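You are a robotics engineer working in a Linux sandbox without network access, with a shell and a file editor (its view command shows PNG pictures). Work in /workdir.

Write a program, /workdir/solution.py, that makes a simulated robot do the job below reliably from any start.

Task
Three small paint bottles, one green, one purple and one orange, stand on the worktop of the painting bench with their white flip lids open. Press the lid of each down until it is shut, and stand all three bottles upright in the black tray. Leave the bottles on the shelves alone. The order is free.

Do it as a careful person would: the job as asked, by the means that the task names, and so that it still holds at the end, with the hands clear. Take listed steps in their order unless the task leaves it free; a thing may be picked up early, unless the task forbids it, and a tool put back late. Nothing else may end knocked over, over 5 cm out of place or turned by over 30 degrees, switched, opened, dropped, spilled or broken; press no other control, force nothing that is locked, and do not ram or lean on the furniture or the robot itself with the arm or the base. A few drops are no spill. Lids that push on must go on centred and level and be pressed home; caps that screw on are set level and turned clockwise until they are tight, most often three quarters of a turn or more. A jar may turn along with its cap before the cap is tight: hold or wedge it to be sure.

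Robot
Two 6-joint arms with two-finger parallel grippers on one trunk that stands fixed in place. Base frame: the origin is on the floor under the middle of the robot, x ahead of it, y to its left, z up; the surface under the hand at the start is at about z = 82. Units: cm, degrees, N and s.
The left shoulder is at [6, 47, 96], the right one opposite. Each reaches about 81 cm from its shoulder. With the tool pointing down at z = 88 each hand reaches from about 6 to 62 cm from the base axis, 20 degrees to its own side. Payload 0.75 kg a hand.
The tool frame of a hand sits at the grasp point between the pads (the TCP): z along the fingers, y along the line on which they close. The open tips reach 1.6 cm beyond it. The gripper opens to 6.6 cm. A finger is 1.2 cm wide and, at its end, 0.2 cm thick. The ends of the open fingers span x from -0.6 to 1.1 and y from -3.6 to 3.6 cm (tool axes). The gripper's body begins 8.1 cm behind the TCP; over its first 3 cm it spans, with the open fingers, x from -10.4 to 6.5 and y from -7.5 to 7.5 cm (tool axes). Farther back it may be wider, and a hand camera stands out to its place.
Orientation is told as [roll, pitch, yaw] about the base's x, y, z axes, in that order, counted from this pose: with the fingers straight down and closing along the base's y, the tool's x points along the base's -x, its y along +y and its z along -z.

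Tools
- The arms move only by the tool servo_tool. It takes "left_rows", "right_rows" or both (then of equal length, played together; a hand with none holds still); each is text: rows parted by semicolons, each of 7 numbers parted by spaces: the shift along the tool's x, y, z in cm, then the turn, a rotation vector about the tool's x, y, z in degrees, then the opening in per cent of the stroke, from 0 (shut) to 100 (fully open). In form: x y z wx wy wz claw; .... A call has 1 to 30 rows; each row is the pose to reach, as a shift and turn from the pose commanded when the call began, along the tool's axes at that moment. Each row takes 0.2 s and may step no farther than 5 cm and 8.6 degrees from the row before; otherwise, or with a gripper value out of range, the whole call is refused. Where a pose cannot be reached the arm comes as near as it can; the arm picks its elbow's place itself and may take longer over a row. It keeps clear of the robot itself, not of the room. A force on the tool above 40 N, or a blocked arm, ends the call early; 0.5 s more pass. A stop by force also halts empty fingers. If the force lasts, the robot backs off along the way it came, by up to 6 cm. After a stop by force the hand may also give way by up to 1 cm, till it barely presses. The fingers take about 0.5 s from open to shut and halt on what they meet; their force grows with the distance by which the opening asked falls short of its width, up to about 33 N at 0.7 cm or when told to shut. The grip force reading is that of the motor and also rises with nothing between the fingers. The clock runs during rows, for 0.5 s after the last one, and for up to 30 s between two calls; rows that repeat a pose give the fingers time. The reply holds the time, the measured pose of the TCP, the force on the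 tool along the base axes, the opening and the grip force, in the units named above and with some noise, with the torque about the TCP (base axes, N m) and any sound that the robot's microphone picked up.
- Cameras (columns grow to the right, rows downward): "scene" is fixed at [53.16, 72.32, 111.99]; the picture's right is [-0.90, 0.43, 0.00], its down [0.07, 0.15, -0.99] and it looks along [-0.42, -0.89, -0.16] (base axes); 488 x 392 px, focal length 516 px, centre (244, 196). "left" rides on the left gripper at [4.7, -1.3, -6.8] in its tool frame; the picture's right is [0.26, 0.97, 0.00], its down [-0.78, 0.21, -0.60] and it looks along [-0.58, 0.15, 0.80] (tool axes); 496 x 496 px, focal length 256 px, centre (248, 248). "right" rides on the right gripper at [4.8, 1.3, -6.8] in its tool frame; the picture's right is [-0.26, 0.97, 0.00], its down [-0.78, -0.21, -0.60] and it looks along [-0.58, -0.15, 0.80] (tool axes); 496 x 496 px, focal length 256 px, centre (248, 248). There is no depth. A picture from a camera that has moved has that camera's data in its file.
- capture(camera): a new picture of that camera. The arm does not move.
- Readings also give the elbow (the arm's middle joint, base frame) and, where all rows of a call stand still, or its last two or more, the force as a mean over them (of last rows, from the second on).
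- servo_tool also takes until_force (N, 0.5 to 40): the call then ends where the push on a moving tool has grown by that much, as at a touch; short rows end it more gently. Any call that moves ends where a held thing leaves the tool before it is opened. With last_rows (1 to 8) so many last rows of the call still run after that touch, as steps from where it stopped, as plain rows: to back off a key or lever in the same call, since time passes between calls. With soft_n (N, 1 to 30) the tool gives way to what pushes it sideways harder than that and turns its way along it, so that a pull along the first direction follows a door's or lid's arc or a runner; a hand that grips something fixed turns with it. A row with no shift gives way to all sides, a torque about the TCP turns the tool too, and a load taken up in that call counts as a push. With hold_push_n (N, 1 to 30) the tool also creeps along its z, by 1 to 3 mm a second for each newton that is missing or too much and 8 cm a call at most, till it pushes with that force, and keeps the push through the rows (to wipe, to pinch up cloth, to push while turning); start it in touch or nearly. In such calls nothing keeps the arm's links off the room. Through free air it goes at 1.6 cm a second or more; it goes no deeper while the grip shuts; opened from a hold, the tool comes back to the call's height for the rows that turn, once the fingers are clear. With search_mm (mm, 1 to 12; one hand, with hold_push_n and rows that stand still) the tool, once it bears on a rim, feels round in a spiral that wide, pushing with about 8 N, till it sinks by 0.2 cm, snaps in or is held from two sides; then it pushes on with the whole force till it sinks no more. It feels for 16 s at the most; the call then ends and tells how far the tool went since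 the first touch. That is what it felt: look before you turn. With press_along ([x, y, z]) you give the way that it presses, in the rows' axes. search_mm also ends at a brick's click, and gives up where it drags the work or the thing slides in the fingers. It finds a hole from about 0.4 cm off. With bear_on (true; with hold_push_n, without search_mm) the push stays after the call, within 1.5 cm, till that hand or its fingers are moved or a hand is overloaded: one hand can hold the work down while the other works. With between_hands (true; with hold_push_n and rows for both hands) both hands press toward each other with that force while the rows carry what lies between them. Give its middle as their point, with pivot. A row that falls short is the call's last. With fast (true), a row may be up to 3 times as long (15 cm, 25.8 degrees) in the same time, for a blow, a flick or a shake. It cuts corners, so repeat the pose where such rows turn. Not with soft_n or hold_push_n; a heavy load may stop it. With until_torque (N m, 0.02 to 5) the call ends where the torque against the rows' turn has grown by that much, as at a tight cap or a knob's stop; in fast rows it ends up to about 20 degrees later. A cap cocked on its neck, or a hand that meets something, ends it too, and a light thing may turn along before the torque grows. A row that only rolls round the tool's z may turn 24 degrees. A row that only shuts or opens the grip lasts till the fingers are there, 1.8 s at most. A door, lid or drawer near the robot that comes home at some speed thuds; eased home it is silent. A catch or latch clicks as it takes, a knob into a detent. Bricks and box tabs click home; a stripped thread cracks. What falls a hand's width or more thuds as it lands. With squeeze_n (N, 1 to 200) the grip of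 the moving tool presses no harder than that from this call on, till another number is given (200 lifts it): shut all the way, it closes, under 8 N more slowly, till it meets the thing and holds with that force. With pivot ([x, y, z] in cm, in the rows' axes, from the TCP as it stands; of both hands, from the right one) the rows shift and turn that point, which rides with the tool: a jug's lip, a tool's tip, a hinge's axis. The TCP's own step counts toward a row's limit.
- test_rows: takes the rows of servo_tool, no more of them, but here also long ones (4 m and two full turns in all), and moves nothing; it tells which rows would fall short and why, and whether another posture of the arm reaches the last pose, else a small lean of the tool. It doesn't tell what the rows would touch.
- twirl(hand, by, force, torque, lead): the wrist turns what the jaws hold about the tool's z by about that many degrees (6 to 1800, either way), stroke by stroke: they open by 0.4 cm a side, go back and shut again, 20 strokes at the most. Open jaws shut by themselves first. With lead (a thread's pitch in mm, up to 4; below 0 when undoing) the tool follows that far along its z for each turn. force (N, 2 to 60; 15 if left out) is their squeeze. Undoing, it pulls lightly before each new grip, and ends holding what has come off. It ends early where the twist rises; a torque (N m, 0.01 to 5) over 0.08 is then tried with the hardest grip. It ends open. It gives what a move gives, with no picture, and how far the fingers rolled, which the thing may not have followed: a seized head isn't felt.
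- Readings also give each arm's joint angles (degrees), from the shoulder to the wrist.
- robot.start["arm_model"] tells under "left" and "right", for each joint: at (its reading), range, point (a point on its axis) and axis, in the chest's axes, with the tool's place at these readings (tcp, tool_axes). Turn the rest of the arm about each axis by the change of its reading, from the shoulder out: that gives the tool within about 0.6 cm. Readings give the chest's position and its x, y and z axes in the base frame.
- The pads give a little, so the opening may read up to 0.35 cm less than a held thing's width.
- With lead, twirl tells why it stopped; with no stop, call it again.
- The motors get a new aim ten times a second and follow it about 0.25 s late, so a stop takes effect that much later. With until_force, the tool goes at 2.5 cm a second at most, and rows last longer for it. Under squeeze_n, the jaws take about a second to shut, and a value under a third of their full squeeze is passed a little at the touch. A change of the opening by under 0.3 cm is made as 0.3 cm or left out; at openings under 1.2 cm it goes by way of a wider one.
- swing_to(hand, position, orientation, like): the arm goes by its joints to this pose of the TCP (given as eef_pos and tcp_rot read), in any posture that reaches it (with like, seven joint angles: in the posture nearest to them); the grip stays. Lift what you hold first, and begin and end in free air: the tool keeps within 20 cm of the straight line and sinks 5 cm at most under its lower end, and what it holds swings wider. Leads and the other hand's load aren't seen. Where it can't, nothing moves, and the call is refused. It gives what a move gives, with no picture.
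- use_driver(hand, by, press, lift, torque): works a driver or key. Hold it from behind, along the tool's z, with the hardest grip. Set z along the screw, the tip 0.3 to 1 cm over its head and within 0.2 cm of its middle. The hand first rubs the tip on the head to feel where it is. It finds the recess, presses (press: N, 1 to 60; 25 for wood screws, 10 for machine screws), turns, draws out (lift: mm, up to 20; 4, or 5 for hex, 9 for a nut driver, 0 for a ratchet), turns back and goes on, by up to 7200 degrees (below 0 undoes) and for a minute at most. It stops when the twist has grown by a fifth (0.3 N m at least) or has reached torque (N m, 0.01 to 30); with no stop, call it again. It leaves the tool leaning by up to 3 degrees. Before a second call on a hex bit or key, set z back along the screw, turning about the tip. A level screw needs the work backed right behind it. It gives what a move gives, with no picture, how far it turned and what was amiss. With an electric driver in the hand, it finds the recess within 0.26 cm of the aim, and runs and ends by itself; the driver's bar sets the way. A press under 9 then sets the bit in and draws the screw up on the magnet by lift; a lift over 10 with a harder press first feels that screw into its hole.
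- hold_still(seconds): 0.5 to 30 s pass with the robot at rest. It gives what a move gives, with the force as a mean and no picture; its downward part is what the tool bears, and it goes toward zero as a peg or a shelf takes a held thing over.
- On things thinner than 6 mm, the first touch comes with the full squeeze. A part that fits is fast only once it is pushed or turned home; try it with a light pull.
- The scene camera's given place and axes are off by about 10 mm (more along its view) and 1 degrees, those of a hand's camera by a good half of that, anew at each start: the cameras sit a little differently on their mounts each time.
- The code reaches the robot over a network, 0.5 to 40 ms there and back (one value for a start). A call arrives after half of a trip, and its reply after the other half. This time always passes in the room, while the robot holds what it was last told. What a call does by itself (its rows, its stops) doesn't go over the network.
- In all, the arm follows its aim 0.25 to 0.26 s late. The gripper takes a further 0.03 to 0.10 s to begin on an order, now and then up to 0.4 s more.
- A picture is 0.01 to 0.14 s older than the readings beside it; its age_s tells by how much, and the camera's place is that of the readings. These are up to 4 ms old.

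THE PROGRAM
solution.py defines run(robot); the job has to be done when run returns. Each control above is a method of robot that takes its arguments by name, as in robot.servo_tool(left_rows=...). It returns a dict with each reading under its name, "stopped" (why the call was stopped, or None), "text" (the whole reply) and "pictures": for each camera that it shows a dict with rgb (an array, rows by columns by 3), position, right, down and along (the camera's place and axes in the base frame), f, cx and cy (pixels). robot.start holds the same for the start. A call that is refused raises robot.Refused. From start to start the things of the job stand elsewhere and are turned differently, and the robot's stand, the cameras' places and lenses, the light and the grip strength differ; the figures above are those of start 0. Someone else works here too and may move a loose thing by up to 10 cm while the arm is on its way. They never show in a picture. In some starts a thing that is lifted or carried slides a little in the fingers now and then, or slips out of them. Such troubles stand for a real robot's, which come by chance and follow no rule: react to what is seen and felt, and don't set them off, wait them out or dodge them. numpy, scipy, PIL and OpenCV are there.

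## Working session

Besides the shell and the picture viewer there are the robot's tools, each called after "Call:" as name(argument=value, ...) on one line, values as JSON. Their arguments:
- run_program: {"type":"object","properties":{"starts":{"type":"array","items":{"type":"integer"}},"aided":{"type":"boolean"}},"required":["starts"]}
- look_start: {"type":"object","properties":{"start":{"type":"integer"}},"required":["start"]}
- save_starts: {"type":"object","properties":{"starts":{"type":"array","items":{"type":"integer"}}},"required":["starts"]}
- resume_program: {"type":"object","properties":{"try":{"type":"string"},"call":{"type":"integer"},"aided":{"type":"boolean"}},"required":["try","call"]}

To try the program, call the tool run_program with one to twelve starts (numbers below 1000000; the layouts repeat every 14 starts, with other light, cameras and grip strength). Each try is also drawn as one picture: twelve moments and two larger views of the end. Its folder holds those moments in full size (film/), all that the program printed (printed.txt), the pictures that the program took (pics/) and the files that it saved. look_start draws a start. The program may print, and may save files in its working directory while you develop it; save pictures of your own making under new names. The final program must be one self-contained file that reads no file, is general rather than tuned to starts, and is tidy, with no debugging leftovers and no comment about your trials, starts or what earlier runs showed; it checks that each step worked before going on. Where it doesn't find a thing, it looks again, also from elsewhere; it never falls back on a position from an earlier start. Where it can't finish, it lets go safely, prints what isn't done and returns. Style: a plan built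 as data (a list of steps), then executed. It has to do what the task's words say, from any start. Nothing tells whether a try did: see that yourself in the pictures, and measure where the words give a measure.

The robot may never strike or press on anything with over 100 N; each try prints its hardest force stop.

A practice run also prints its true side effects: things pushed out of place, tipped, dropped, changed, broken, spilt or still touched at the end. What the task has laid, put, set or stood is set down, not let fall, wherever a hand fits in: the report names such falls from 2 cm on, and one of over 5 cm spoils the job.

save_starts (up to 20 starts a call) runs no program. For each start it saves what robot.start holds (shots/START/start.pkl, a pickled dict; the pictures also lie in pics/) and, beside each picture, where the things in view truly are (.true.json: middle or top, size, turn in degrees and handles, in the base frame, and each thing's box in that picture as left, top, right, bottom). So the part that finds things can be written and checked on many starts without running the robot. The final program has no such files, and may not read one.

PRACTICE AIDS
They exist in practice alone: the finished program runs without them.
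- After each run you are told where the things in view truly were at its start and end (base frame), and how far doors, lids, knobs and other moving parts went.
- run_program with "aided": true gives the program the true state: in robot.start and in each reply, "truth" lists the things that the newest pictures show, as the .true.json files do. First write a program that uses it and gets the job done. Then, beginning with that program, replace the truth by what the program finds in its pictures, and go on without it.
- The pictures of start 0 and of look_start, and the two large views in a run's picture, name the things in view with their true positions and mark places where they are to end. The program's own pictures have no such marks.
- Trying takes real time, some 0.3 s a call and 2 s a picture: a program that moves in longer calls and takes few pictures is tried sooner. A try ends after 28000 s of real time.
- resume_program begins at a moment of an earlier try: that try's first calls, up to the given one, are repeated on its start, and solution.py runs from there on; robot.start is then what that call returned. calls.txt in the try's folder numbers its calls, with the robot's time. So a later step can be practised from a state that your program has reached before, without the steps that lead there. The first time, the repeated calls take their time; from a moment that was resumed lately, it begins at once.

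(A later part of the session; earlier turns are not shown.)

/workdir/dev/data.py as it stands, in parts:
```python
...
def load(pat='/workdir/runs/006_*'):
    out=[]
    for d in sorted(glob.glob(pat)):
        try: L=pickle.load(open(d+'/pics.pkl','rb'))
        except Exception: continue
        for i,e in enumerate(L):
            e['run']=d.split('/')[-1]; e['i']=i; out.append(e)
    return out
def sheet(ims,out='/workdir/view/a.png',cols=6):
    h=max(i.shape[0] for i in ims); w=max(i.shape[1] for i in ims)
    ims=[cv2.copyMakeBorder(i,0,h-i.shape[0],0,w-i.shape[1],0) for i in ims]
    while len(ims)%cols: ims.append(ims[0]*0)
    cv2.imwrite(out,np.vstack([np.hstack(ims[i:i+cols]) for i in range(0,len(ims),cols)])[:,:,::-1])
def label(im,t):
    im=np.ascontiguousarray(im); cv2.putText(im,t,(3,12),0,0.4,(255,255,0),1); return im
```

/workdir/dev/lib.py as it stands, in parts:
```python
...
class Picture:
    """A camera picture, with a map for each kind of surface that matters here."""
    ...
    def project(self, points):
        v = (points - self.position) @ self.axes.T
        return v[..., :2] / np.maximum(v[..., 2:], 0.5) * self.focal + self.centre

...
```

View /workdir/view/a.png

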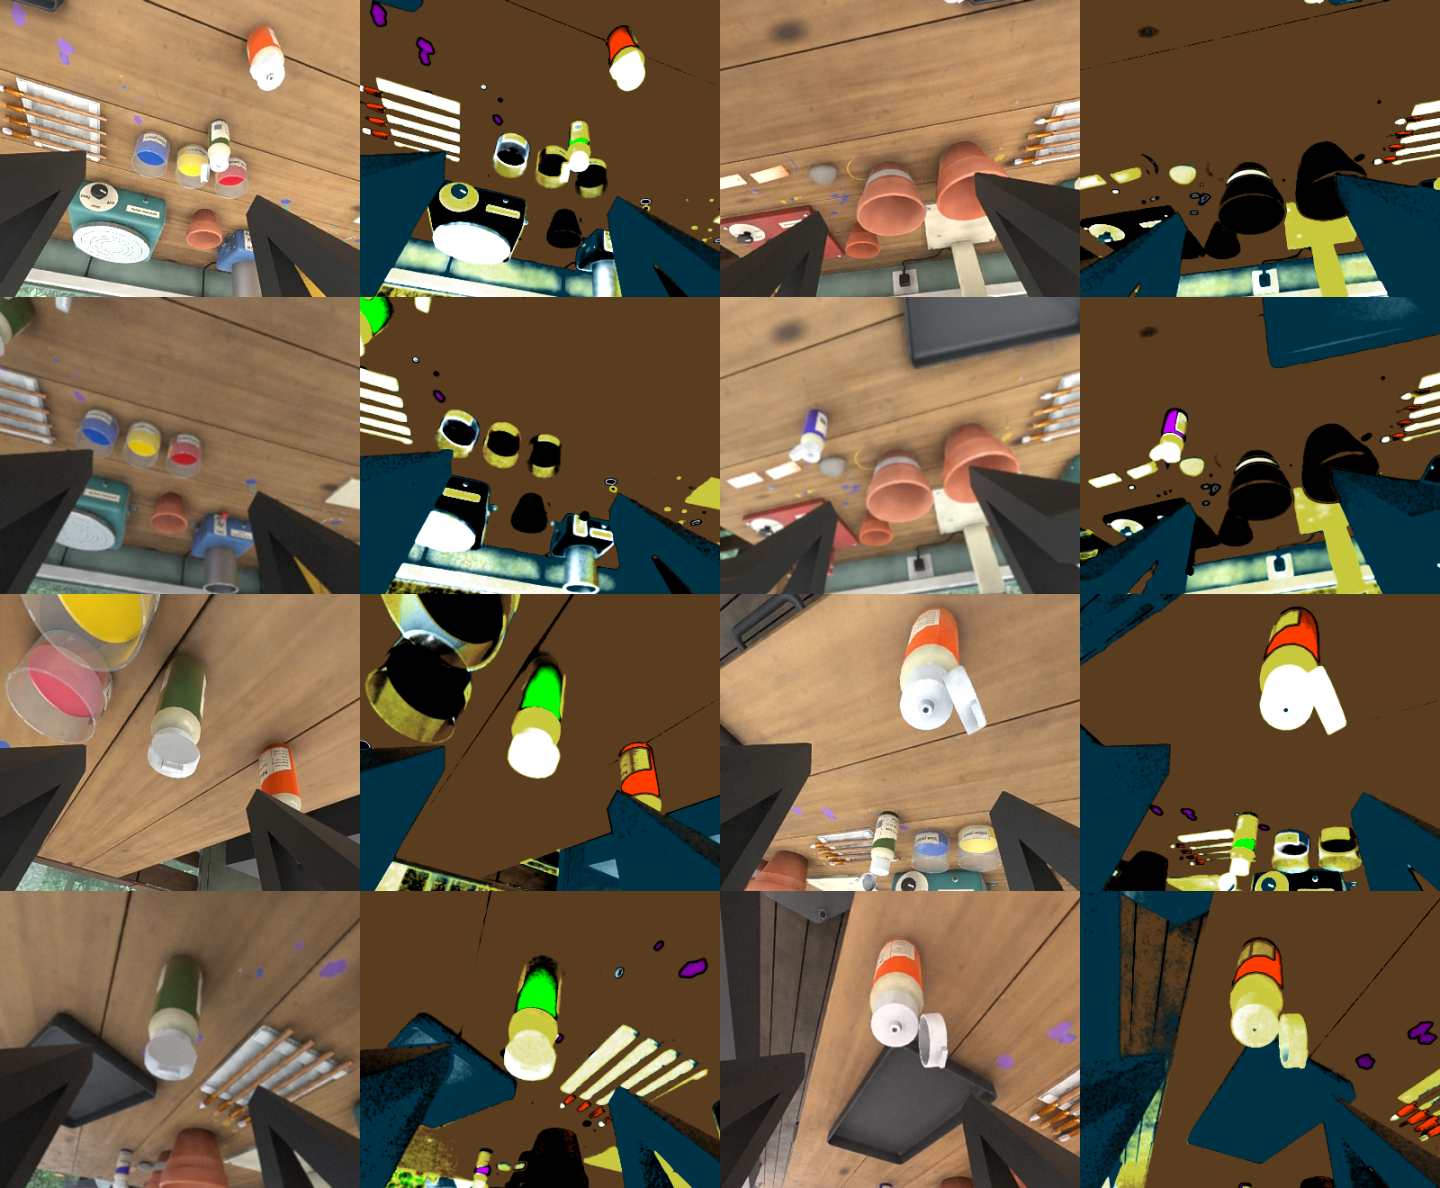

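```bash
cd /workdir; ls -la . dev runs; cat dev/core.py
```

```text
.:
total 48
drwxr-xr-x  8 agent agent  4096 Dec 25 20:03 .
drwxr-xr-x 22 root  root   4096 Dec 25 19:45 ..
drwxr-xr-x  2 agent agent  4096 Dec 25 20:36 dev
drwxr-xr-x  2 agent agent  4096 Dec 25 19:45 pics
drwxr-xr-x 12 agent agent  4096 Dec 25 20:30 runs
drwxr-xr-x 22 agent agent  4096 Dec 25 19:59 shots
-rw-r--r--  1 agent agent 13137 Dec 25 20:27 solution.py
drwxr-xr-x  3 agent agent  4096 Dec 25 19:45 start0
drwxr-xr-x  2 agent agent  4096 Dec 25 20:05 view

dev:
total 84
drwxr-xr-x 2 agent agent  4096 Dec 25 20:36 .
drwxr-xr-x 8 agent agent  4096 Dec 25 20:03 ..
-rw-r--r-- 1 agent agent  9554 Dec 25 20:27 core.py
-rw-r--r-- 1 agent agent   765 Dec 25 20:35 data.py
-rw-r--r-- 1 agent agent   980 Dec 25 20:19 dbg.py
-rw-r--r-- 1 agent agent  1071 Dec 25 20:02 e1.py
-rw-r--r-- 1 agent agent   919 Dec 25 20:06 e2.py
-rw-r--r-- 1 agent agent   851 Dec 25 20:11 e3.py
-rw-r--r-- 1 agent agent  2171 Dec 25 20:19 e4.py
-rw-r--r-- 1 agent agent  2603 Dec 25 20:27 e5.py
-rw-r--r-- 1 agent agent  2279 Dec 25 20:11 explib.py
-rw-r--r-- 1 agent agent  1124 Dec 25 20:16 kin.py
-rw-r--r-- 1 agent agent 12971 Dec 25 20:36 lib.py
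-rwxr-xr-x 1 agent agent   149 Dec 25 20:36 mk.sh
-rw-r--r-- 1 agent agent   980 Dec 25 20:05 mosaic.py
-rw-r--r-- 1 agent agent  3417 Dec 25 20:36 vision.py

runs:
total 48
drwxr-xr-x 12 agent agent 4096 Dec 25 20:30 .
drwxr-xr-x  8 agent agent 4096 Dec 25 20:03 ..
drwxr-xr-x  4 agent agent 4096 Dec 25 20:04 002_start0
drwxr-xr-x  4 agent agent 4096 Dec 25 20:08 003_start0
drwxr-xr-x  4 agent agent 4096 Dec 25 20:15 004_start0
drwxr-xr-x  4 agent agent 4096 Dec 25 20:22 005_start0
drwxr-xr-x  4 agent agent 4096 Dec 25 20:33 006_start1
drwxr-xr-x  4 agent agent 4096 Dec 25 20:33 006_start13
drwxr-xr-x  4 agent agent 4096 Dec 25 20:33 006_start2
drwxr-xr-x  4 agent agent 4096 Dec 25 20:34 006_start4
drwxr-xr-x  4 agent agent 4096 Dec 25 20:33 006_start6
drwxr-xr-x  4 agent agent 4096 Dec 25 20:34 006_start9
import math

import cv2
import numpy as np
from scipy.optimize import least_squares
from scipy.spatial.transform import Rotation

UP = np.array([0.0, 0.0, 1.0])
TOOL_DOWN = np.diag([-1.0, 1.0, -1.0])
FULL_OPENING = 6.6
TIP = 1.6                       # the fingertips lie this far beyond the TCP


class Trouble(Exception):
    """A step could not be carried out."""


def unit(v):
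    return v / np.linalg.norm(v)


def turn(vector):
    """Matrix of a rotation vector given in degrees."""
    return cv2.Rodrigues(np.radians(np.asarray(vector, float)))[0]


def turn_of(matrix):
    return Rotation.from_matrix(matrix).as_rotvec(degrees=True)


def heading(angle):
    return np.array([math.cos(math.radians(angle)), math.sin(math.radians(angle)), 0.0])


def angle_of(v):
    return math.degrees(math.atan2(v[1], v[0]))


def wrap(angle):
    return (angle + 180.0) % 360.0 - 180.0


def tool_axes(yaw, pitch=0.0, roll=0.0):
    return turn([0, 0, yaw]) @ turn([0, pitch, 0]) @ turn([roll, 0, 0]) @ TOOL_DOWN


def angle_about(axis, a, b):
    """The angle about an axis that takes a to b."""
    return math.degrees(math.atan2(np.linalg.det([axis, a, b]), a @ b - (a @ axis) * (b @ axis)))


# ---------------------------------------------------------------- the arms

class Kinematics:
    """Forward and closed-form inverse kinematics from the robot's own arm model."""

    JOINTS = [0, 1, 3, 4, 5, 6]

    def __init__(self, model, chest):
        self.home = np.array(model["at"])[self.JOINTS]
        self.limits = np.array(model["range"])[self.JOINTS]
        self.points = np.array(model["point"])[self.JOINTS] + chest
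        self.axes = np.array([unit(np.array(model["axis"][j])) for j in self.JOINTS])
        self.tcp = np.array(model["tcp"]) + chest
        self.tool = Rotation.from_matrix(np.array(model["tool_axes"]).T).as_matrix()
        self.shoulder, elbow, wrist = self.points[[1, 2, 4]]
        self.upper, self.fore = np.linalg.norm(elbow - self.shoulder), np.linalg.norm(wrist - elbow)
        self.hand = self.tool.T @ (self.tcp - wrist)
        self.home_triangle = self.triangle(wrist)

    def triangle(self, wrist):
        """Bearing, elevation of the upper arm and angle at the elbow that put the wrist there."""
        v = wrist - self.shoulder
        a, b, d = self.upper, self.fore, np.linalg.norm(v)
        if not abs(a - b) + 1 < d < a + b:
            return None
        rise = math.asin(v[2] / d) + math.acos((a * a + d * d - b * b) / (2 * a * d))
        return np.degrees([math.atan2(v[1], v[0]), rise, math.acos((a * a + b * b - d * d) / (2 * a * b))])

    def chain(self, q):
        rot, shift, axes, points = np.eye(3), np.zeros(3), [], []
        for axis, point, angle in zip(self.axes, self.points, q - self.home):
            axes.append(rot @ axis)
            points.append(rot @ point + shift)
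            step = turn(axis * angle)
            shift = shift + rot @ (point - step @ point)
            rot = rot @ step
        return rot @ self.tcp + shift, rot @ self.tool, np.array(axes), np.array(points)

    def pose(self, q):
        return self.chain(q)[:2]

    def jacobian(self, q):
        p, _, axes, points = self.chain(q)
        return np.vstack([np.cross(axes, p - points).T, axes.T])

    def solve(self, p, rot, near=None):
        """Joint angles (elbow up) for a pose, or None; the last joint keeps to the turn of 'near'."""
        triangle = self.triangle(p - rot @ self.hand)
        if triangle is None:
            return None
        axes, change = self.axes, np.zeros(6)
        change[:3] = wrap(triangle - self.home_triangle) * [axes[0][2], -1, -1]
        rest = (turn(axes[0] * change[0]) @ turn(axes[1] * (change[1] + change[2]))).T @ rot @ self.tool.T
        last = rest @ axes[5]
        bend = math.degrees(math.acos(np.clip(axes[3] @ last, -1, 1)) - math.acos(axes[3] @ axes[5]))
        change[4] = bend * np.sign(angle_about(axes[4], axes[3], axes[5]))
        bent = turn(axes[4] * change[4])
        change[3] = angle_about(axes[3], bent @ axes[5], last)
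        change[5] = angle_about(axes[5], axes[4], (turn(axes[3] * change[3]) @ bent).T @ rest @ axes[4])
        q = self.home + change
        middle = 0.0 if near is None else near[5]
        q[5] = middle + wrap(q[5] - middle)
        return q

    def margin(self, q):
        """Degrees left to the nearest joint limit or singular posture."""
        if q is None:
            return -1.0
        return min((q - self.limits[:, 0]).min(), (self.limits[:, 1] - q).min(), q[4] - 8.0, q[2] - 14.0)


class Arm:
    """One arm. Each joint trails its command by a friction lag, which is led in every row."""

    def __init__(self, robot, side):
        self.robot, self.side = robot, side
        self.kin = Kinematics(robot.start["arm_model"][side], np.array(robot.start["chest position"]))
        self.read(robot.start)
        self.opening = FULL_OPENING
        self.forget_command()

    def read(self, reply):
        self.reply = reply
        self.p = np.array(reply[self.side + "_eef_pos"])
        roll, pitch, yaw = reply[self.side + "_tcp_rot"]
        self.rot = tool_axes(yaw, pitch, roll)
        self.width = reply[self.side + "_gripper_width"]
        angles = np.array(reply[self.side + "_joint angles"])[Kinematics.JOINTS]
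        exact = self.kin.solve(self.p, self.rot, angles)
        self.q = angles if exact is None else exact

    def lag_range(self, q):
        """Each joint's lag (reading minus command) when it turns forwards and when it turns back."""
        lever = -self.kin.jacobian(q)[2, 1]
        return (np.array([-0.2, -1.55 + 0.031 * lever, -0.68, -0.15, 0.3, -0.2]),
                np.array([0.2, max(-1.15 + 0.075 * lever, 0.4), 0.15, 0.15, 0.87, 0.2]))

    def forget_command(self):
        self.command = self.q - np.mean(self.lag_range(self.q), axis=0)

    def follow(self, poses, opening=None, rest=1, free=True, extra=None, **options):
        """Play a list of poses, then rest for some rows. Returns why it stopped early, or None."""
        if opening is not None:
            self.opening = opening
        q, lag, commands = self.q, self.q - self.command, []
        sure = np.zeros(6)
        for k, (p, rot) in enumerate(poses):
            new = self.kin.solve(p, rot, q)
            if self.kin.margin(new) < 0:
                raise Trouble("a pose is out of the %s arm's reach" % self.side)
            low, high = self.lag_range(new)
            step = new - q
            lag = np.clip(lag - 10 * step, np.minimum(low, np.where(step > 0, low, lag)),
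                          np.maximum(high, np.where(step < 0, high, lag)))
            sure = np.where(sure * step >= 0, sure + step, step)
            q = new
            commands.append(q - lag + (0 if extra is None else extra[k]))
        stopped = self.send(commands + [commands[-1]] * rest, **options)
        if free and not stopped:
            self.command = self.command + 0.7 * (np.abs(sure) > 0.4) * (self.q - q)
        return stopped

    def send(self, commands, **options):
        rows, last = [], self.command
        for command in commands:
            (a, a_rot), (b, b_rot) = self.kin.pose(last), self.kin.pose(command)
            parts = max(1, math.ceil(max(np.linalg.norm(b - a) / 4.5, np.linalg.norm(turn_of(a_rot.T @ b_rot)) / 8.0)))
            rows += [last + (command - last) * (k + 1) / parts for k in range(parts)]
            last = command
        claw = 100 * self.opening / FULL_OPENING
        for first in range(0, len(rows), 22):
            p0, rot0 = self.kin.pose(self.command)
            text = []
            for row in rows[first:first + 22]:
                p, rot = self.kin.pose(row)
                text.append(" ".join("%.3f" % v for v in [*rot0.T @ (p - p0), *turn_of(rot0.T @ rot), claw]))
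            self.read(self.robot.servo_tool(**{self.side + "_rows": "; ".join(text)}, **options))
            self.command = row
            if self.reply["stopped"]:
                self.forget_command()
                return self.reply["stopped"]
        return None

    def line(self, p, rot, step=2.5):
        """Poses along a straight line; the orientation goes the way that the joints allow."""
        end = self.kin.solve(p, rot)
        if self.kin.margin(end) < 0:
            raise Trouble("a pose is out of the %s arm's reach" % self.side)
        swing = np.linalg.norm(turn_of(self.rot.T @ rot))
        wide = swing > 60 or abs(end[5] - self.q[5]) > 120
        count = max(1, math.ceil(max(np.linalg.norm(p - self.p) / step, swing / 7.0, wide * abs(end[5] - self.q[5]) / 7.0)))
        poses = []
        for share in np.arange(1, count + 1) / count:
            between = (self.kin.pose(self.q + share * (end - self.q))[1] if wide
                       else self.rot @ turn(share * turn_of(self.rot.T @ rot)))
            poses.append((self.p + share * (p - self.p), between))
        return poses

    def move(self, p, rot=None, step=2.5, within=None, **options):
        """Go straight to a pose; with 'within' (cm), correct until the readings are that near."""
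        rot = self.rot if rot is None else rot
        stopped = self.follow(self.line(p, rot, step), **options)
        for _ in range(3):
            if stopped or within is None or np.linalg.norm(self.p - p) < within:
                break
            stopped = self.follow([(p, rot)], **options)
        return stopped

    def grip(self, opening, rest=4, **options):
        self.opening = opening
        self.send([self.command] * rest, **options)
```

```bash
cd /workdir/dev; cat vision.py; cat mk.sh dbg.py data.py; cat e4.py; cat e5.py
```

```text
# ---------------------------------------------------------------- pictures

TABLE = 82.0
BENCH = np.array([[20.0, -62.0], [62.0, 62.0]])     # where things are looked for (x, y)
WOOD = np.array([170.0, 128.0, 88.0])               # pictures are balanced so that the worktop reads this
COLOURS = ("green", "orange", "purple")


def ramp(value, zero, one):
    return np.clip((value - zero) / (one - zero), 0.0, 1.0)


class Picture:
    """A camera picture, with a map for each kind of surface that matters here."""

    def __init__(self, shot, offset=(0.0, 0.0, 0.0)):
        self.position = np.array(shot["position"]) + offset
        self.axes = Rotation.from_matrix(np.array([shot["right"], shot["down"], shot["along"]])).as_matrix()
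        self.focal, self.centre = shot["f"], np.array([shot["cx"], shot["cy"]]) - 0.5
        self.rgb = cv2.GaussianBlur(np.asarray(shot["rgb"], np.float32), (0, 0), 0.7)
        wood = self.worktop_colour()
        balanced = self.rgb * np.float32(WOOD / wood)
        red, green, blue = np.log(balanced + 6).transpose(2, 0, 1)
        light, warm, yellow = balanced[:, :, 1] / WOOD[1], red - green, green - blue
        neutral = ramp(np.abs(warm - 0.01), 0.2, 0.12)
        clipped = ramp(self.rgb.min(axis=2), 225, 245)
        self.white = np.maximum(neutral * ramp(yellow, 0.15, 0.07) * ramp(yellow, -0.3, -0.18) * ramp(light, 0.65, 0.95), clipped)
        self.pale = np.maximum(neutral * ramp(yellow, 0.45, 0.35) * ramp(yellow, -0.3, -0.18) * ramp(light, 0.65, 0.95), clipped)
        self.dark = ramp(light, 1.05, 0.85) * ramp(np.abs(warm + 0.02), 0.22, 0.14) * ramp(np.abs(yellow + 0.03), 0.28, 0.2)
        self.wood = ramp(np.abs(warm - 0.29), 0.17, 0.11) * ramp(np.abs(yellow - 0.37), 0.22, 0.14) * ramp(light, 0.3, 0.45)
        self.paint = {"green": ramp(warm, 0.1, -0.02) * ramp(yellow, 0.25, 0.45) * ramp(light, 1.3, 1.05),
                      "orange": ramp(warm, 0.42, 0.6) * ramp(yellow, 0.42, 0.65),
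                      "purple": ramp(warm, -0.1, 0.05) * ramp(yellow, -0.25, -0.6)}
        self.bottle = np.clip(self.pale + sum(self.paint.values()), 0, 1)

    def worktop_colour(self):
        x, y = np.meshgrid(np.arange(24.0, 56.0, 0.5), np.arange(-70.0, 70.0, 0.5))
        seen = self.sample(self.rgb, self.project(np.dstack([x, y, np.full(x.shape, TABLE)]))).reshape(-1, 3)
        for colours in (seen, self.rgb[::4, ::4].reshape(-1, 3)):
            red, green, blue = np.log(colours + 6).T
            brown = (np.abs(red - green - 0.28) < 0.18) & (np.abs(green - blue - 0.4) < 0.24) & (colours[:, 0] > 60)
            if brown.sum() > 200:
                return np.median(colours[brown], axis=0)
        return WOOD

    def project(self, points):
        v = (points - self.position) @ self.axes.T
        return v[..., :2] / np.maximum(v[..., 2:], 0.5) * self.focal + self.centre

    def inside(self, pixels, border=2):
        size = np.array(self.rgb.shape[1::-1]) - 1
        return ((pixels >= border) & (pixels <= size - border)).all(axis=-1)

    @staticmethod
    def sample(image, pixels):
        """The image's values at a table (rows by columns by 2) of pixels; zero outside it."""
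        table = np.ascontiguousarray(np.clip(pixels, -10, 10000), np.float32)
        return np.concatenate([cv2.remap(image, table[k:k + 30000], None, cv2.INTER_LINEAR)
                               for k in range(0, len(table), 30000)])
#!/bin/bash
# builds dev/lib.py from the parts, for offline work
cd /workdir/dev; cat core.py vision.py $(ls models.py task.py 2>/dev/null) > lib.py

import pickle as _pk
_LOG=[]; _out=open('log.txt','w')
def log(*a):
    _out.write(' '.join(str(np.round(x,2)) if isinstance(x,(np.ndarray,float,np.floating)) else str(x) for x in a)+'\n'); _out.flush()
def truth_near(r,b,rad=6):
    s=''
    for t in r.get('truth',[]):
        if ('lid' in t['name'] or 'bottle' in t['name']) and np.hypot(*(np.array(t['centre'][:2])-b[:2]))<rad:
            s+=f" lid {t['now']}" if 'lid' in t['name'] else f" bottle {t['centre']} tilt {t['tilt']} yaw {t['yaw']}"
    return s
def sound(r):
    return [l for l in r['text'].split('\n') if 'sound' in l or 'click' in l or 'thud' in l or 'hear' in l]
_PICS=[]
def snap(arm,tag,cam=None):
    r=arm.robot.capture(camera=cam or arm.side); pic=r['pictures'][cam or arm.side]
    _PICS.append(dict(tag=tag,side=arm.side,cam=cam or arm.side,pic=pic,p=arm.p.copy(),rot=arm.rot.copy(),width=arm.width,q=arm.q.copy(),truth=r.get('truth')))
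    return r
def dump(): _pk.dump(_PICS,open('pics.pkl','wb'))
import pickle,glob,numpy as np,cv2
def load(pat='/workdir/runs/006_*'):
    out=[]
    for d in sorted(glob.glob(pat)):
        try: L=pickle.load(open(d+'/pics.pkl','rb'))
        except Exception: continue
        for i,e in enumerate(L):
            e['run']=d.split('/')[-1]; e['i']=i; out.append(e)
    return out
def sheet(ims,out='/workdir/view/a.png',cols=6):
    h=max(i.shape[0] for i in ims); w=max(i.shape[1] for i in ims)
    ims=[cv2.copyMakeBorder(i,0,h-i.shape[0],0,w-i.shape[1],0) for i in ims]
    while len(ims)%cols: ims.append(ims[0]*0)
    cv2.imwrite(out,np.vstack([np.hstack(ims[i:i+cols]) for i in range(0,len(ims),cols)])[:,:,::-1])
def label(im,t):
    im=np.ascontiguousarray(im); cv2.putText(im,t,(3,12),0,0.4,(255,255,0),1); return im
def run(robot):
    L=Arm(robot,'left'); Rr=Arm(robot,'right')
    Rr.move(np.array([28,-35,108.]),tool_axes(0))
    for b,ang,end in [(np.array([32.4,27.7,91.1]),-6,45),(np.array([38.3,13.9,91.1]),-48,55)]:
        u=heading(ang); hinge=b+1.3*u; c=hinge+0.57*u+1.22*UP
        def st(tag,want=None): log(tag,L.reply['time'],'err',L.p-want if want is not None else L.p,'rot',L.reply['left_tcp_rot'],'f',L.reply['left_contact_force'],'w',L.width,truth_near(L.reply,b),sound(L.reply),L.reply['stopped'])
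        R=tool_axes(ang,25); p=c-1.0*R[:,2]
        L.move(p+[0,0,10],R); snap(L,'hi'); st('hi',p+[0,0,10])
        L.move(p-3*R[:,2],R,within=0.1,opening=4.6); snap(L,'pre'); st('pre',p-3*R[:,2])
        L.move(p,R,step=1,within=0.1); snap(L,'at'); st('at',p)
        L.grip(0,squeeze_n=15); snap(L,'pinched'); st('pinched',p)
        ax=np.cross(UP,u); p0,R0=L.p,L.rot
        angs=np.linspace(0,100-end,16)[1:]
        for k in range(3):
            poses=[(hinge+turn(-a*ax)@(p0-hinge)-0.25*UP*min(1,a/8),turn(-a*ax)@R0) for a in angs[5*k:5*k+5]]
            L.follow(poses,free=False); st('fold',poses[-1][0])
        snap(L,'folded'); snap(L,'folded','scene')
        L.grip(4.6); st('open')
        L.move(L.p+2.0*UP-2*L.rot[:,2],step=1); snap(L,'off'); st('off')
        R=tool_axes(ang)
        def pt(th,s=1.7,t=0.7): th=math.radians(th); return hinge-u*(s*math.cos(th)-t*math.sin(th))+UP*(s*math.sin(th)+t*math.cos(th))+TIP*UP
        L.move(pt(end)+2.5*UP,R,opening=0,within=0.1); snap(L,'prepress'); st('prepress',pt(end)+2.5*UP)
        L.move(pt(end)+0.5*UP,R,step=0.7); st('a',pt(end)+0.5*UP)
        for th in (end-15,end-30,0):
            L.move(pt(th),R,step=0.2,free=False); st('arc',pt(th))
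        snap(L,'down')
        Jt=L.kin.jacobian(L.q); c0=L.command.copy(); cp,cR=L.kin.pose(c0)
        for d in (0.4,0.8,1.2,1.6,2.0):
            L.send([L.kin.solve(cp-d*UP,cR,c0)]*3); st(f'press{d}',pt(0)); log('    lag',L.q-L.command,'m',L.reply['left_moment'])
            if sound(L.reply): break
        snap(L,'pressed')
        L.move(L.p+4*UP,R,step=0.7,opening=0); st('up'); L.grip(6.6); snap(L,'closed')
        L.move(L.p+6*UP,R)
    dump()
def cam_in_tool(arm):
    pic=arm.robot.start['pictures'][arm.side]; p=np.array(arm.robot.start[arm.side+'_eef_pos']); r=arm.robot.start[arm.side+'_tcp_rot']; R=tool_axes(r[2],r[1],r[0])
    return R.T@(pic['position']-p), R.T@np.array([pic['right'],pic['down'],pic['along']]).T
def transit(arm,p,R,**kw):
    if arm.p[2]<98.5: arm.move(np.array([*arm.p[:2],99.0]))
    via=np.array([*p[:2],max(p[2],99.0)])
    q=arm.kin.solve(via,R)
    n=max(1,math.ceil(max(np.linalg.norm(via-arm.p)/3,np.abs(q-arm.q).max()/7)))
    poses=[arm.kin.pose(arm.q+(q-arm.q)*k/n) for k in range(1,n+1)]
    poses=[(np.array([a[0],a[1],max(a[2],98.8)]),b) for a,b in poses]
    poses+= [(via+(p-via)*k/2,R) for k in (1,2)] if p[2]<99 else []
    arm.follow(poses,rest=2,**kw)
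def run(robot):
    A={'left':Arm(robot,'left'),'right':Arm(robot,'right')}
    T=robot.start['truth']
    bs=[t for t in T if 'bottle' in t['name'] and t['centre'][2]<88 and abs(t['centre'][1])<60]
    rng=np.random.default_rng(int(robot.start['left_eef_pos'][0]*100))
    sg={'left':1,'right':-1}
    for s in A: transit(A[s],np.array([30,45*sg[s],110.]),tool_axes(0))
    for s,arm in A.items():
        cp,cR=cam_in_tool(arm)
        transit(arm,np.array([27,22*sg[s],113.]),tool_axes(0,-10)); snap(arm,'surveyA')
        transit(arm,np.array([36,26*sg[s],112.]),tool_axes(0,-20)); snap(arm,'surveyB')
        for t in bs:
            b=np.array([*t['centre'][:2],91.1])
            if b[1]*sg[s]<0: continue
            ang=t['yaw']+90; u=heading(ang); c=b+1.9*u+1.22*UP; bear=angle_of(b-arm.kin.shoulder)
            def ok(p,R): return arm.kin.margin(arm.kin.solve(p,R))>4 and arm.kin.margin(arm.kin.solve(np.array([*p[:2],max(p[2],99)]),R))>2
            def do(tag,p,R):
                try:
                    transit(arm,p,R); snap(arm,tag); _PICS[-1]['bottle']=t; log(tag,arm.p-p,arm.q,arm.reply['stopped'])
                except Trouble as e: log(tag,'trouble',e)
            for lean in (0,10,20):
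                R=tool_axes(bear,-lean); d=R@cR@unit(np.array([0,-0.42,1])); p=b-17*d-R@cp+rng.normal(0,0.8,3)*[1,1,0.3]
                if ok(p,R): do('look',p,R); break
            for flip in (0,1):
                for a0 in (25,15,35,5,45,-5):
                    R=tool_axes(ang+180*flip+rng.normal(0,4),a0*(1-2*flip)); p=c-4.5*R[:,2]+rng.normal(0,0.2,3)
                    if ok(p,R): do('pre'+'FB'[flip],p,R); break
            R=tool_axes(bear+rng.uniform(-20,20),-rng.uniform(10,35)); p=b+[0,0,5.5]-1.5*R[:,2]
            if ok(p,R): do('side',p,R)
        transit(arm,np.array([30,45*sg[s],110.]),tool_axes(0))
    dump()
```

View /workdir/start0/pics/000_scene.png

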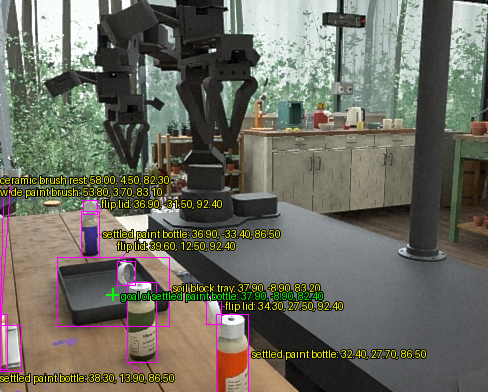

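```bash
cd /workdir/dev; cat > t1.py <<'E'
from data import *
D=load()
print(len(D))
from collections import Counter
print(Counter(e['tag'] for e in D))
ims=[label(e['pic']['rgb'].copy(),e['run'][4:]+' '+e['tag']+' '+e['side']) for e in D if e['run'].endswith('start4')]
ims=[cv2.resize(i,(330,330),interpolation=cv2.INTER_AREA) for i in ims]
sheet(ims,cols=5)
print(D[2]['truth'])
E
python3 t1.py
```

```text
96
Counter({'look': 18, 'preF': 18, 'preB': 18, 'side': 18, 'surveyA': 12, 'surveyB': 12})
[{'name': 'flip lid', 'centre': [50.7, 32.6, 92.4], 'handles': [[50.9, 32.2, 93.7]], 'moves': 'turns', 'axis': [0.91, 0.41, 0.0], 'pivot': [50.4, 33.2, 91.1], 'now': 100.0, 'shut_open': [0.0, 150.0]}, {'name': 'settled paint bottle', 'centre': [49.9, 34.4, 86.5], 'size': [3.2, 3.2, 9.1], 'yaw': -156.0, 'tilt': 0, 'foot_top_z': [82.0, 91.1]}, {'name': 'block tray', 'top': [35.3, 0.4, 82.4], 'size': [21.4, 13.4], 'yaw': 93.0}, {'name': 'flip lid', 'centre': [36.1, -13.9, 92.4], 'handles': [[36.5, -13.6, 93.7]], 'moves': 'turns', 'axis': [-0.63, 0.78, 0.0], 'pivot': [35.6, -14.3, 91.1], 'now': 100.0, 'shut_open': [0.0, 150.0]}, {'name': 'settled paint bottle', 'centre': [34.6, -15.1, 86.5], 'size': [3.2, 3.2, 9.1], 'yaw': -51.0, 'tilt': 0, 'foot_top_z': [82.0, 91.1]}, {'name': 'flip lid', 'centre': [36.8, 32.9, 92.4], 'handles': [[36.5, 32.5, 93.7]], 'moves': 'turns', 'axis': [0.81, -0.58, 0.0], 'pivot': [37.2, 33.5, 91.1], 'now': 100.0, 'shut_open': [0.0, 150.0]}, {'name': 'settled paint bottle', 'centre': [37.9, 34.5, 86.5], 'size': [3.2, 3.2, 9.1], 'yaw': 144.0, 'tilt': 0, 'foot_top_z': [82.0, 91.1]}, {'name': 'yellow paint jar', 'centre': [57.0, 32.5, 84.6], 'size': [6.0, 6.0, 5.2], 'yaw': -90.0, 'tilt': 0, 'foot_top_z': [82.0, 87.2]}, {'name': 'red paint jar', 'centre': [57.0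, 40.0, 84.6], 'size': [6.0, 6.0, 5.2], 'yaw': -90.0, 'tilt': 0, 'foot_top_z': [82.0, 87.2]}, {'name': 'blue paint jar', 'centre': [57.0, 25.0, 84.6], 'size': [6.0, 6.0, 5.2], 'yaw': -90.0, 'tilt': 0, 'foot_top_z': [82.0, 87.2]}, {'name': 'small clay pot', 'centre': [73.0, 41.0, 85.7], 'size': [8.4, 8.4, 7.5], 'yaw': -50.0, 'tilt': 0, 'foot_top_z': [82.0, 89.5]}, {'name': 'banding wheel speed dial', 'centre': [68.5, 16.5, 86.3], 'handles': [[68.1, 16.5, 86.3]], 'moves': 'turns', 'axis': [1.0, 0.0, 0.0], 'pivot': [70.0, 16.5, 86.3], 'now': 0.0, 'shut_open': [0.0, 140.0]}, {'name': 'wide paint brush', 'centre': [53.8, 8.7, 83.1], 'size': [1.0, 0.9, 16.5], 'yaw': 0.0, 'tilt': 90, 'foot_top_z': [82.7, 83.6]}, {'name': 'ceramic brush rest', 'centre': [58.0, 9.5, 82.3], 'size': [12.0, 12.0, 0.7], 'yaw': -90.0, 'tilt': 0, 'foot_top_z': [82.0, 82.7]}, {'name': 'wide paint brush', 'centre': [56.5, 8.5, 83.1], 'size': [1.0, 0.9, 16.9], 'yaw': 0.0, 'tilt': 90, 'foot_top_z': [82.7, 83.6]}, {'name': 'banding wheel head', 'centre': [80.0, 21.0, 91.7], 'moves': 'turns', 'axis': [0.0, 0.0, 1.0], 'pivot': [80.0, 21.0, 91.0], 'now': 0.0, 'shut_open': [0.0, 360.0]}]
```

View /workdir/view/a.png

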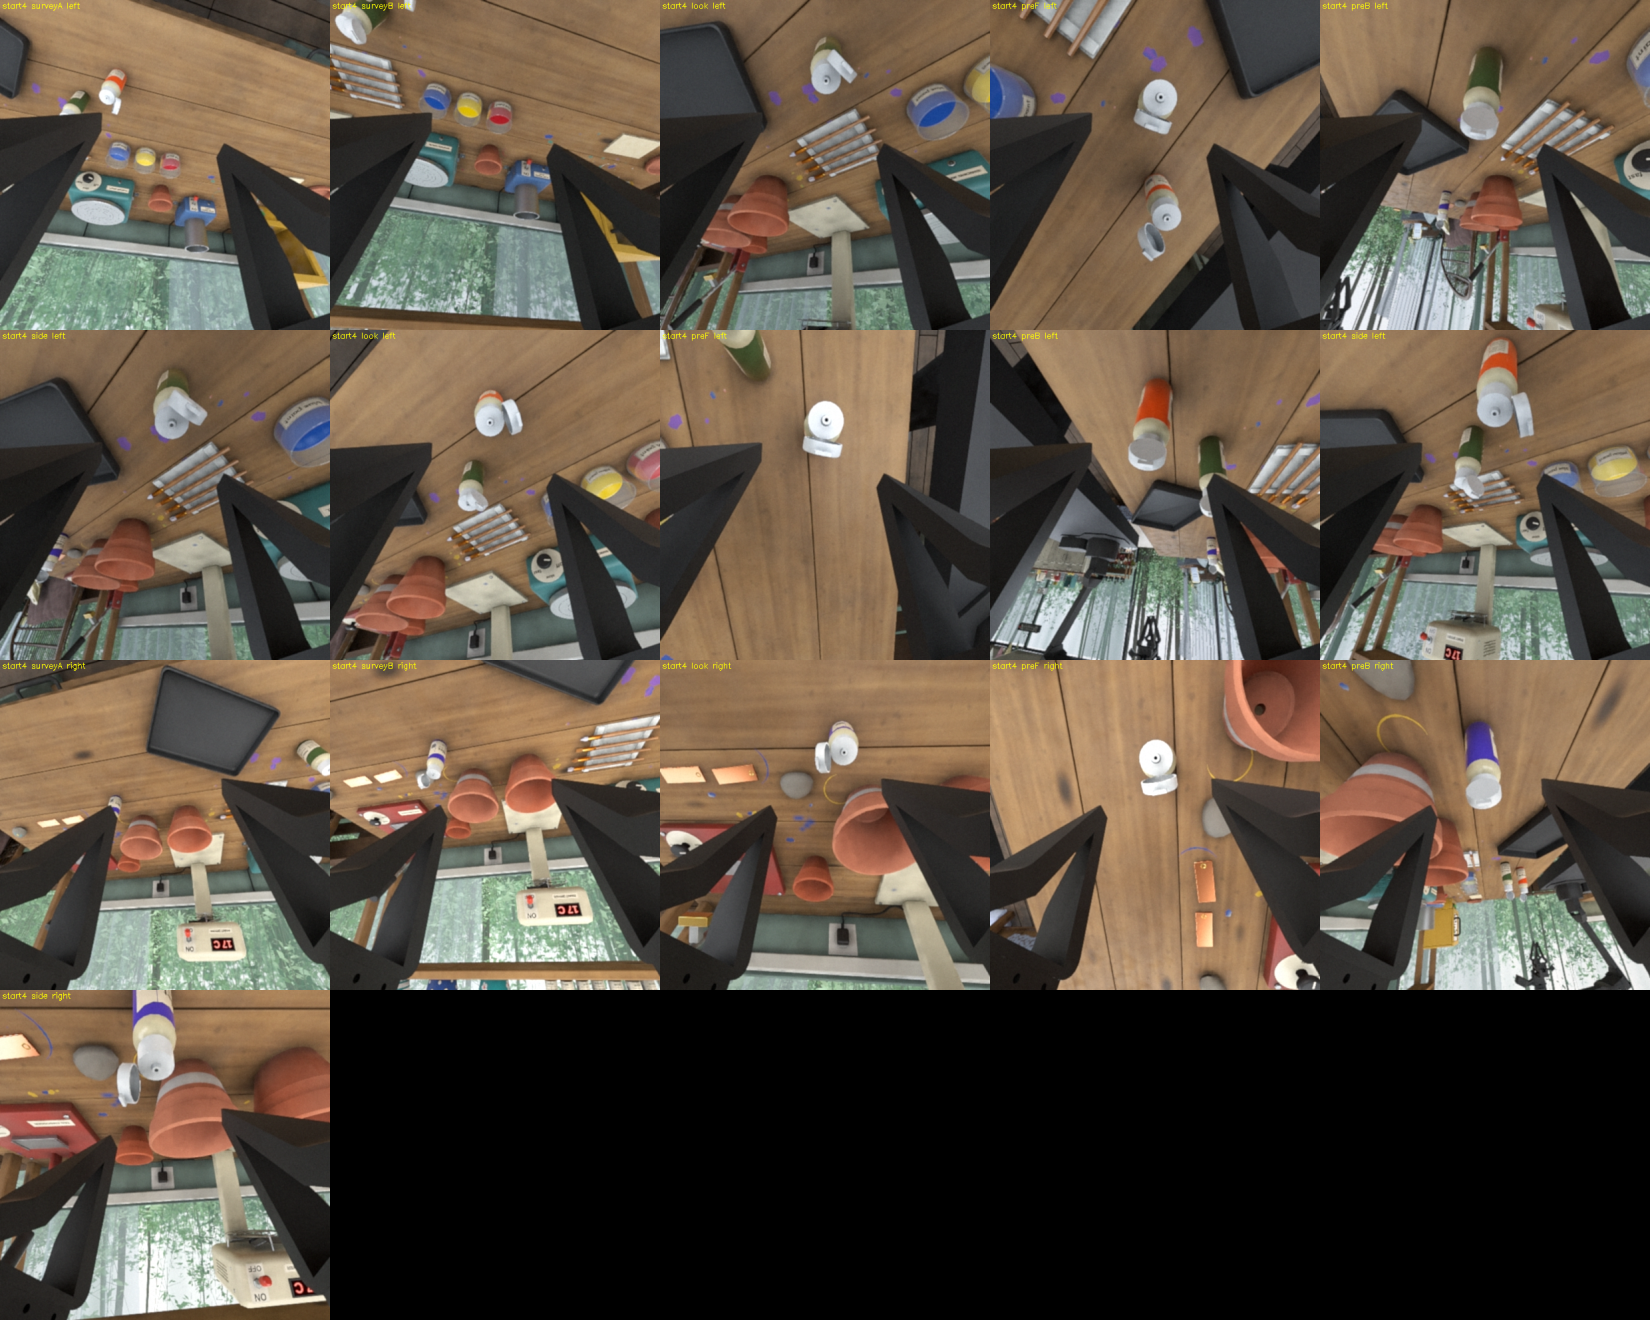

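```bash
cd /workdir/dev; ./mk.sh; cat > t2.py <<'E'
from data import *
from lib import *
D=load()
ims=[]
for e in [e for e in D if e['tag']=='preF'][::3][:3]+[e for e in D if e['tag']=='preF' and e['side']=='right'][:1]:
    P=Picture(e['pic']); im=(255*(e['pic']['rgb']/255.)**0.55).astype(np.uint8)
    im=cv2.resize(im[130:],None,fx=1.7,fy=1.7,interpolation=cv2.INTER_CUBIC)
    for sy in (-1,1):
        pts=np.array([[0.6,3.3*sy,1.6],[-0.6,3.3*sy,1.6],[-0.6,3.3*sy,0],[0.6,3.3*sy,0]])@e['rot'].T+e['p']
        px=(P.project(pts)-[0,130]+0.5)*1.7-0.5
        cv2.polylines(im,[np.int32(px)],True,(255,0,0),1)
    ims.append(label(im,e['run']+e['side']+str(e['width'])))
sheet(ims,cols=2)
E
python3 t2.py
```

```text
(no output)
```

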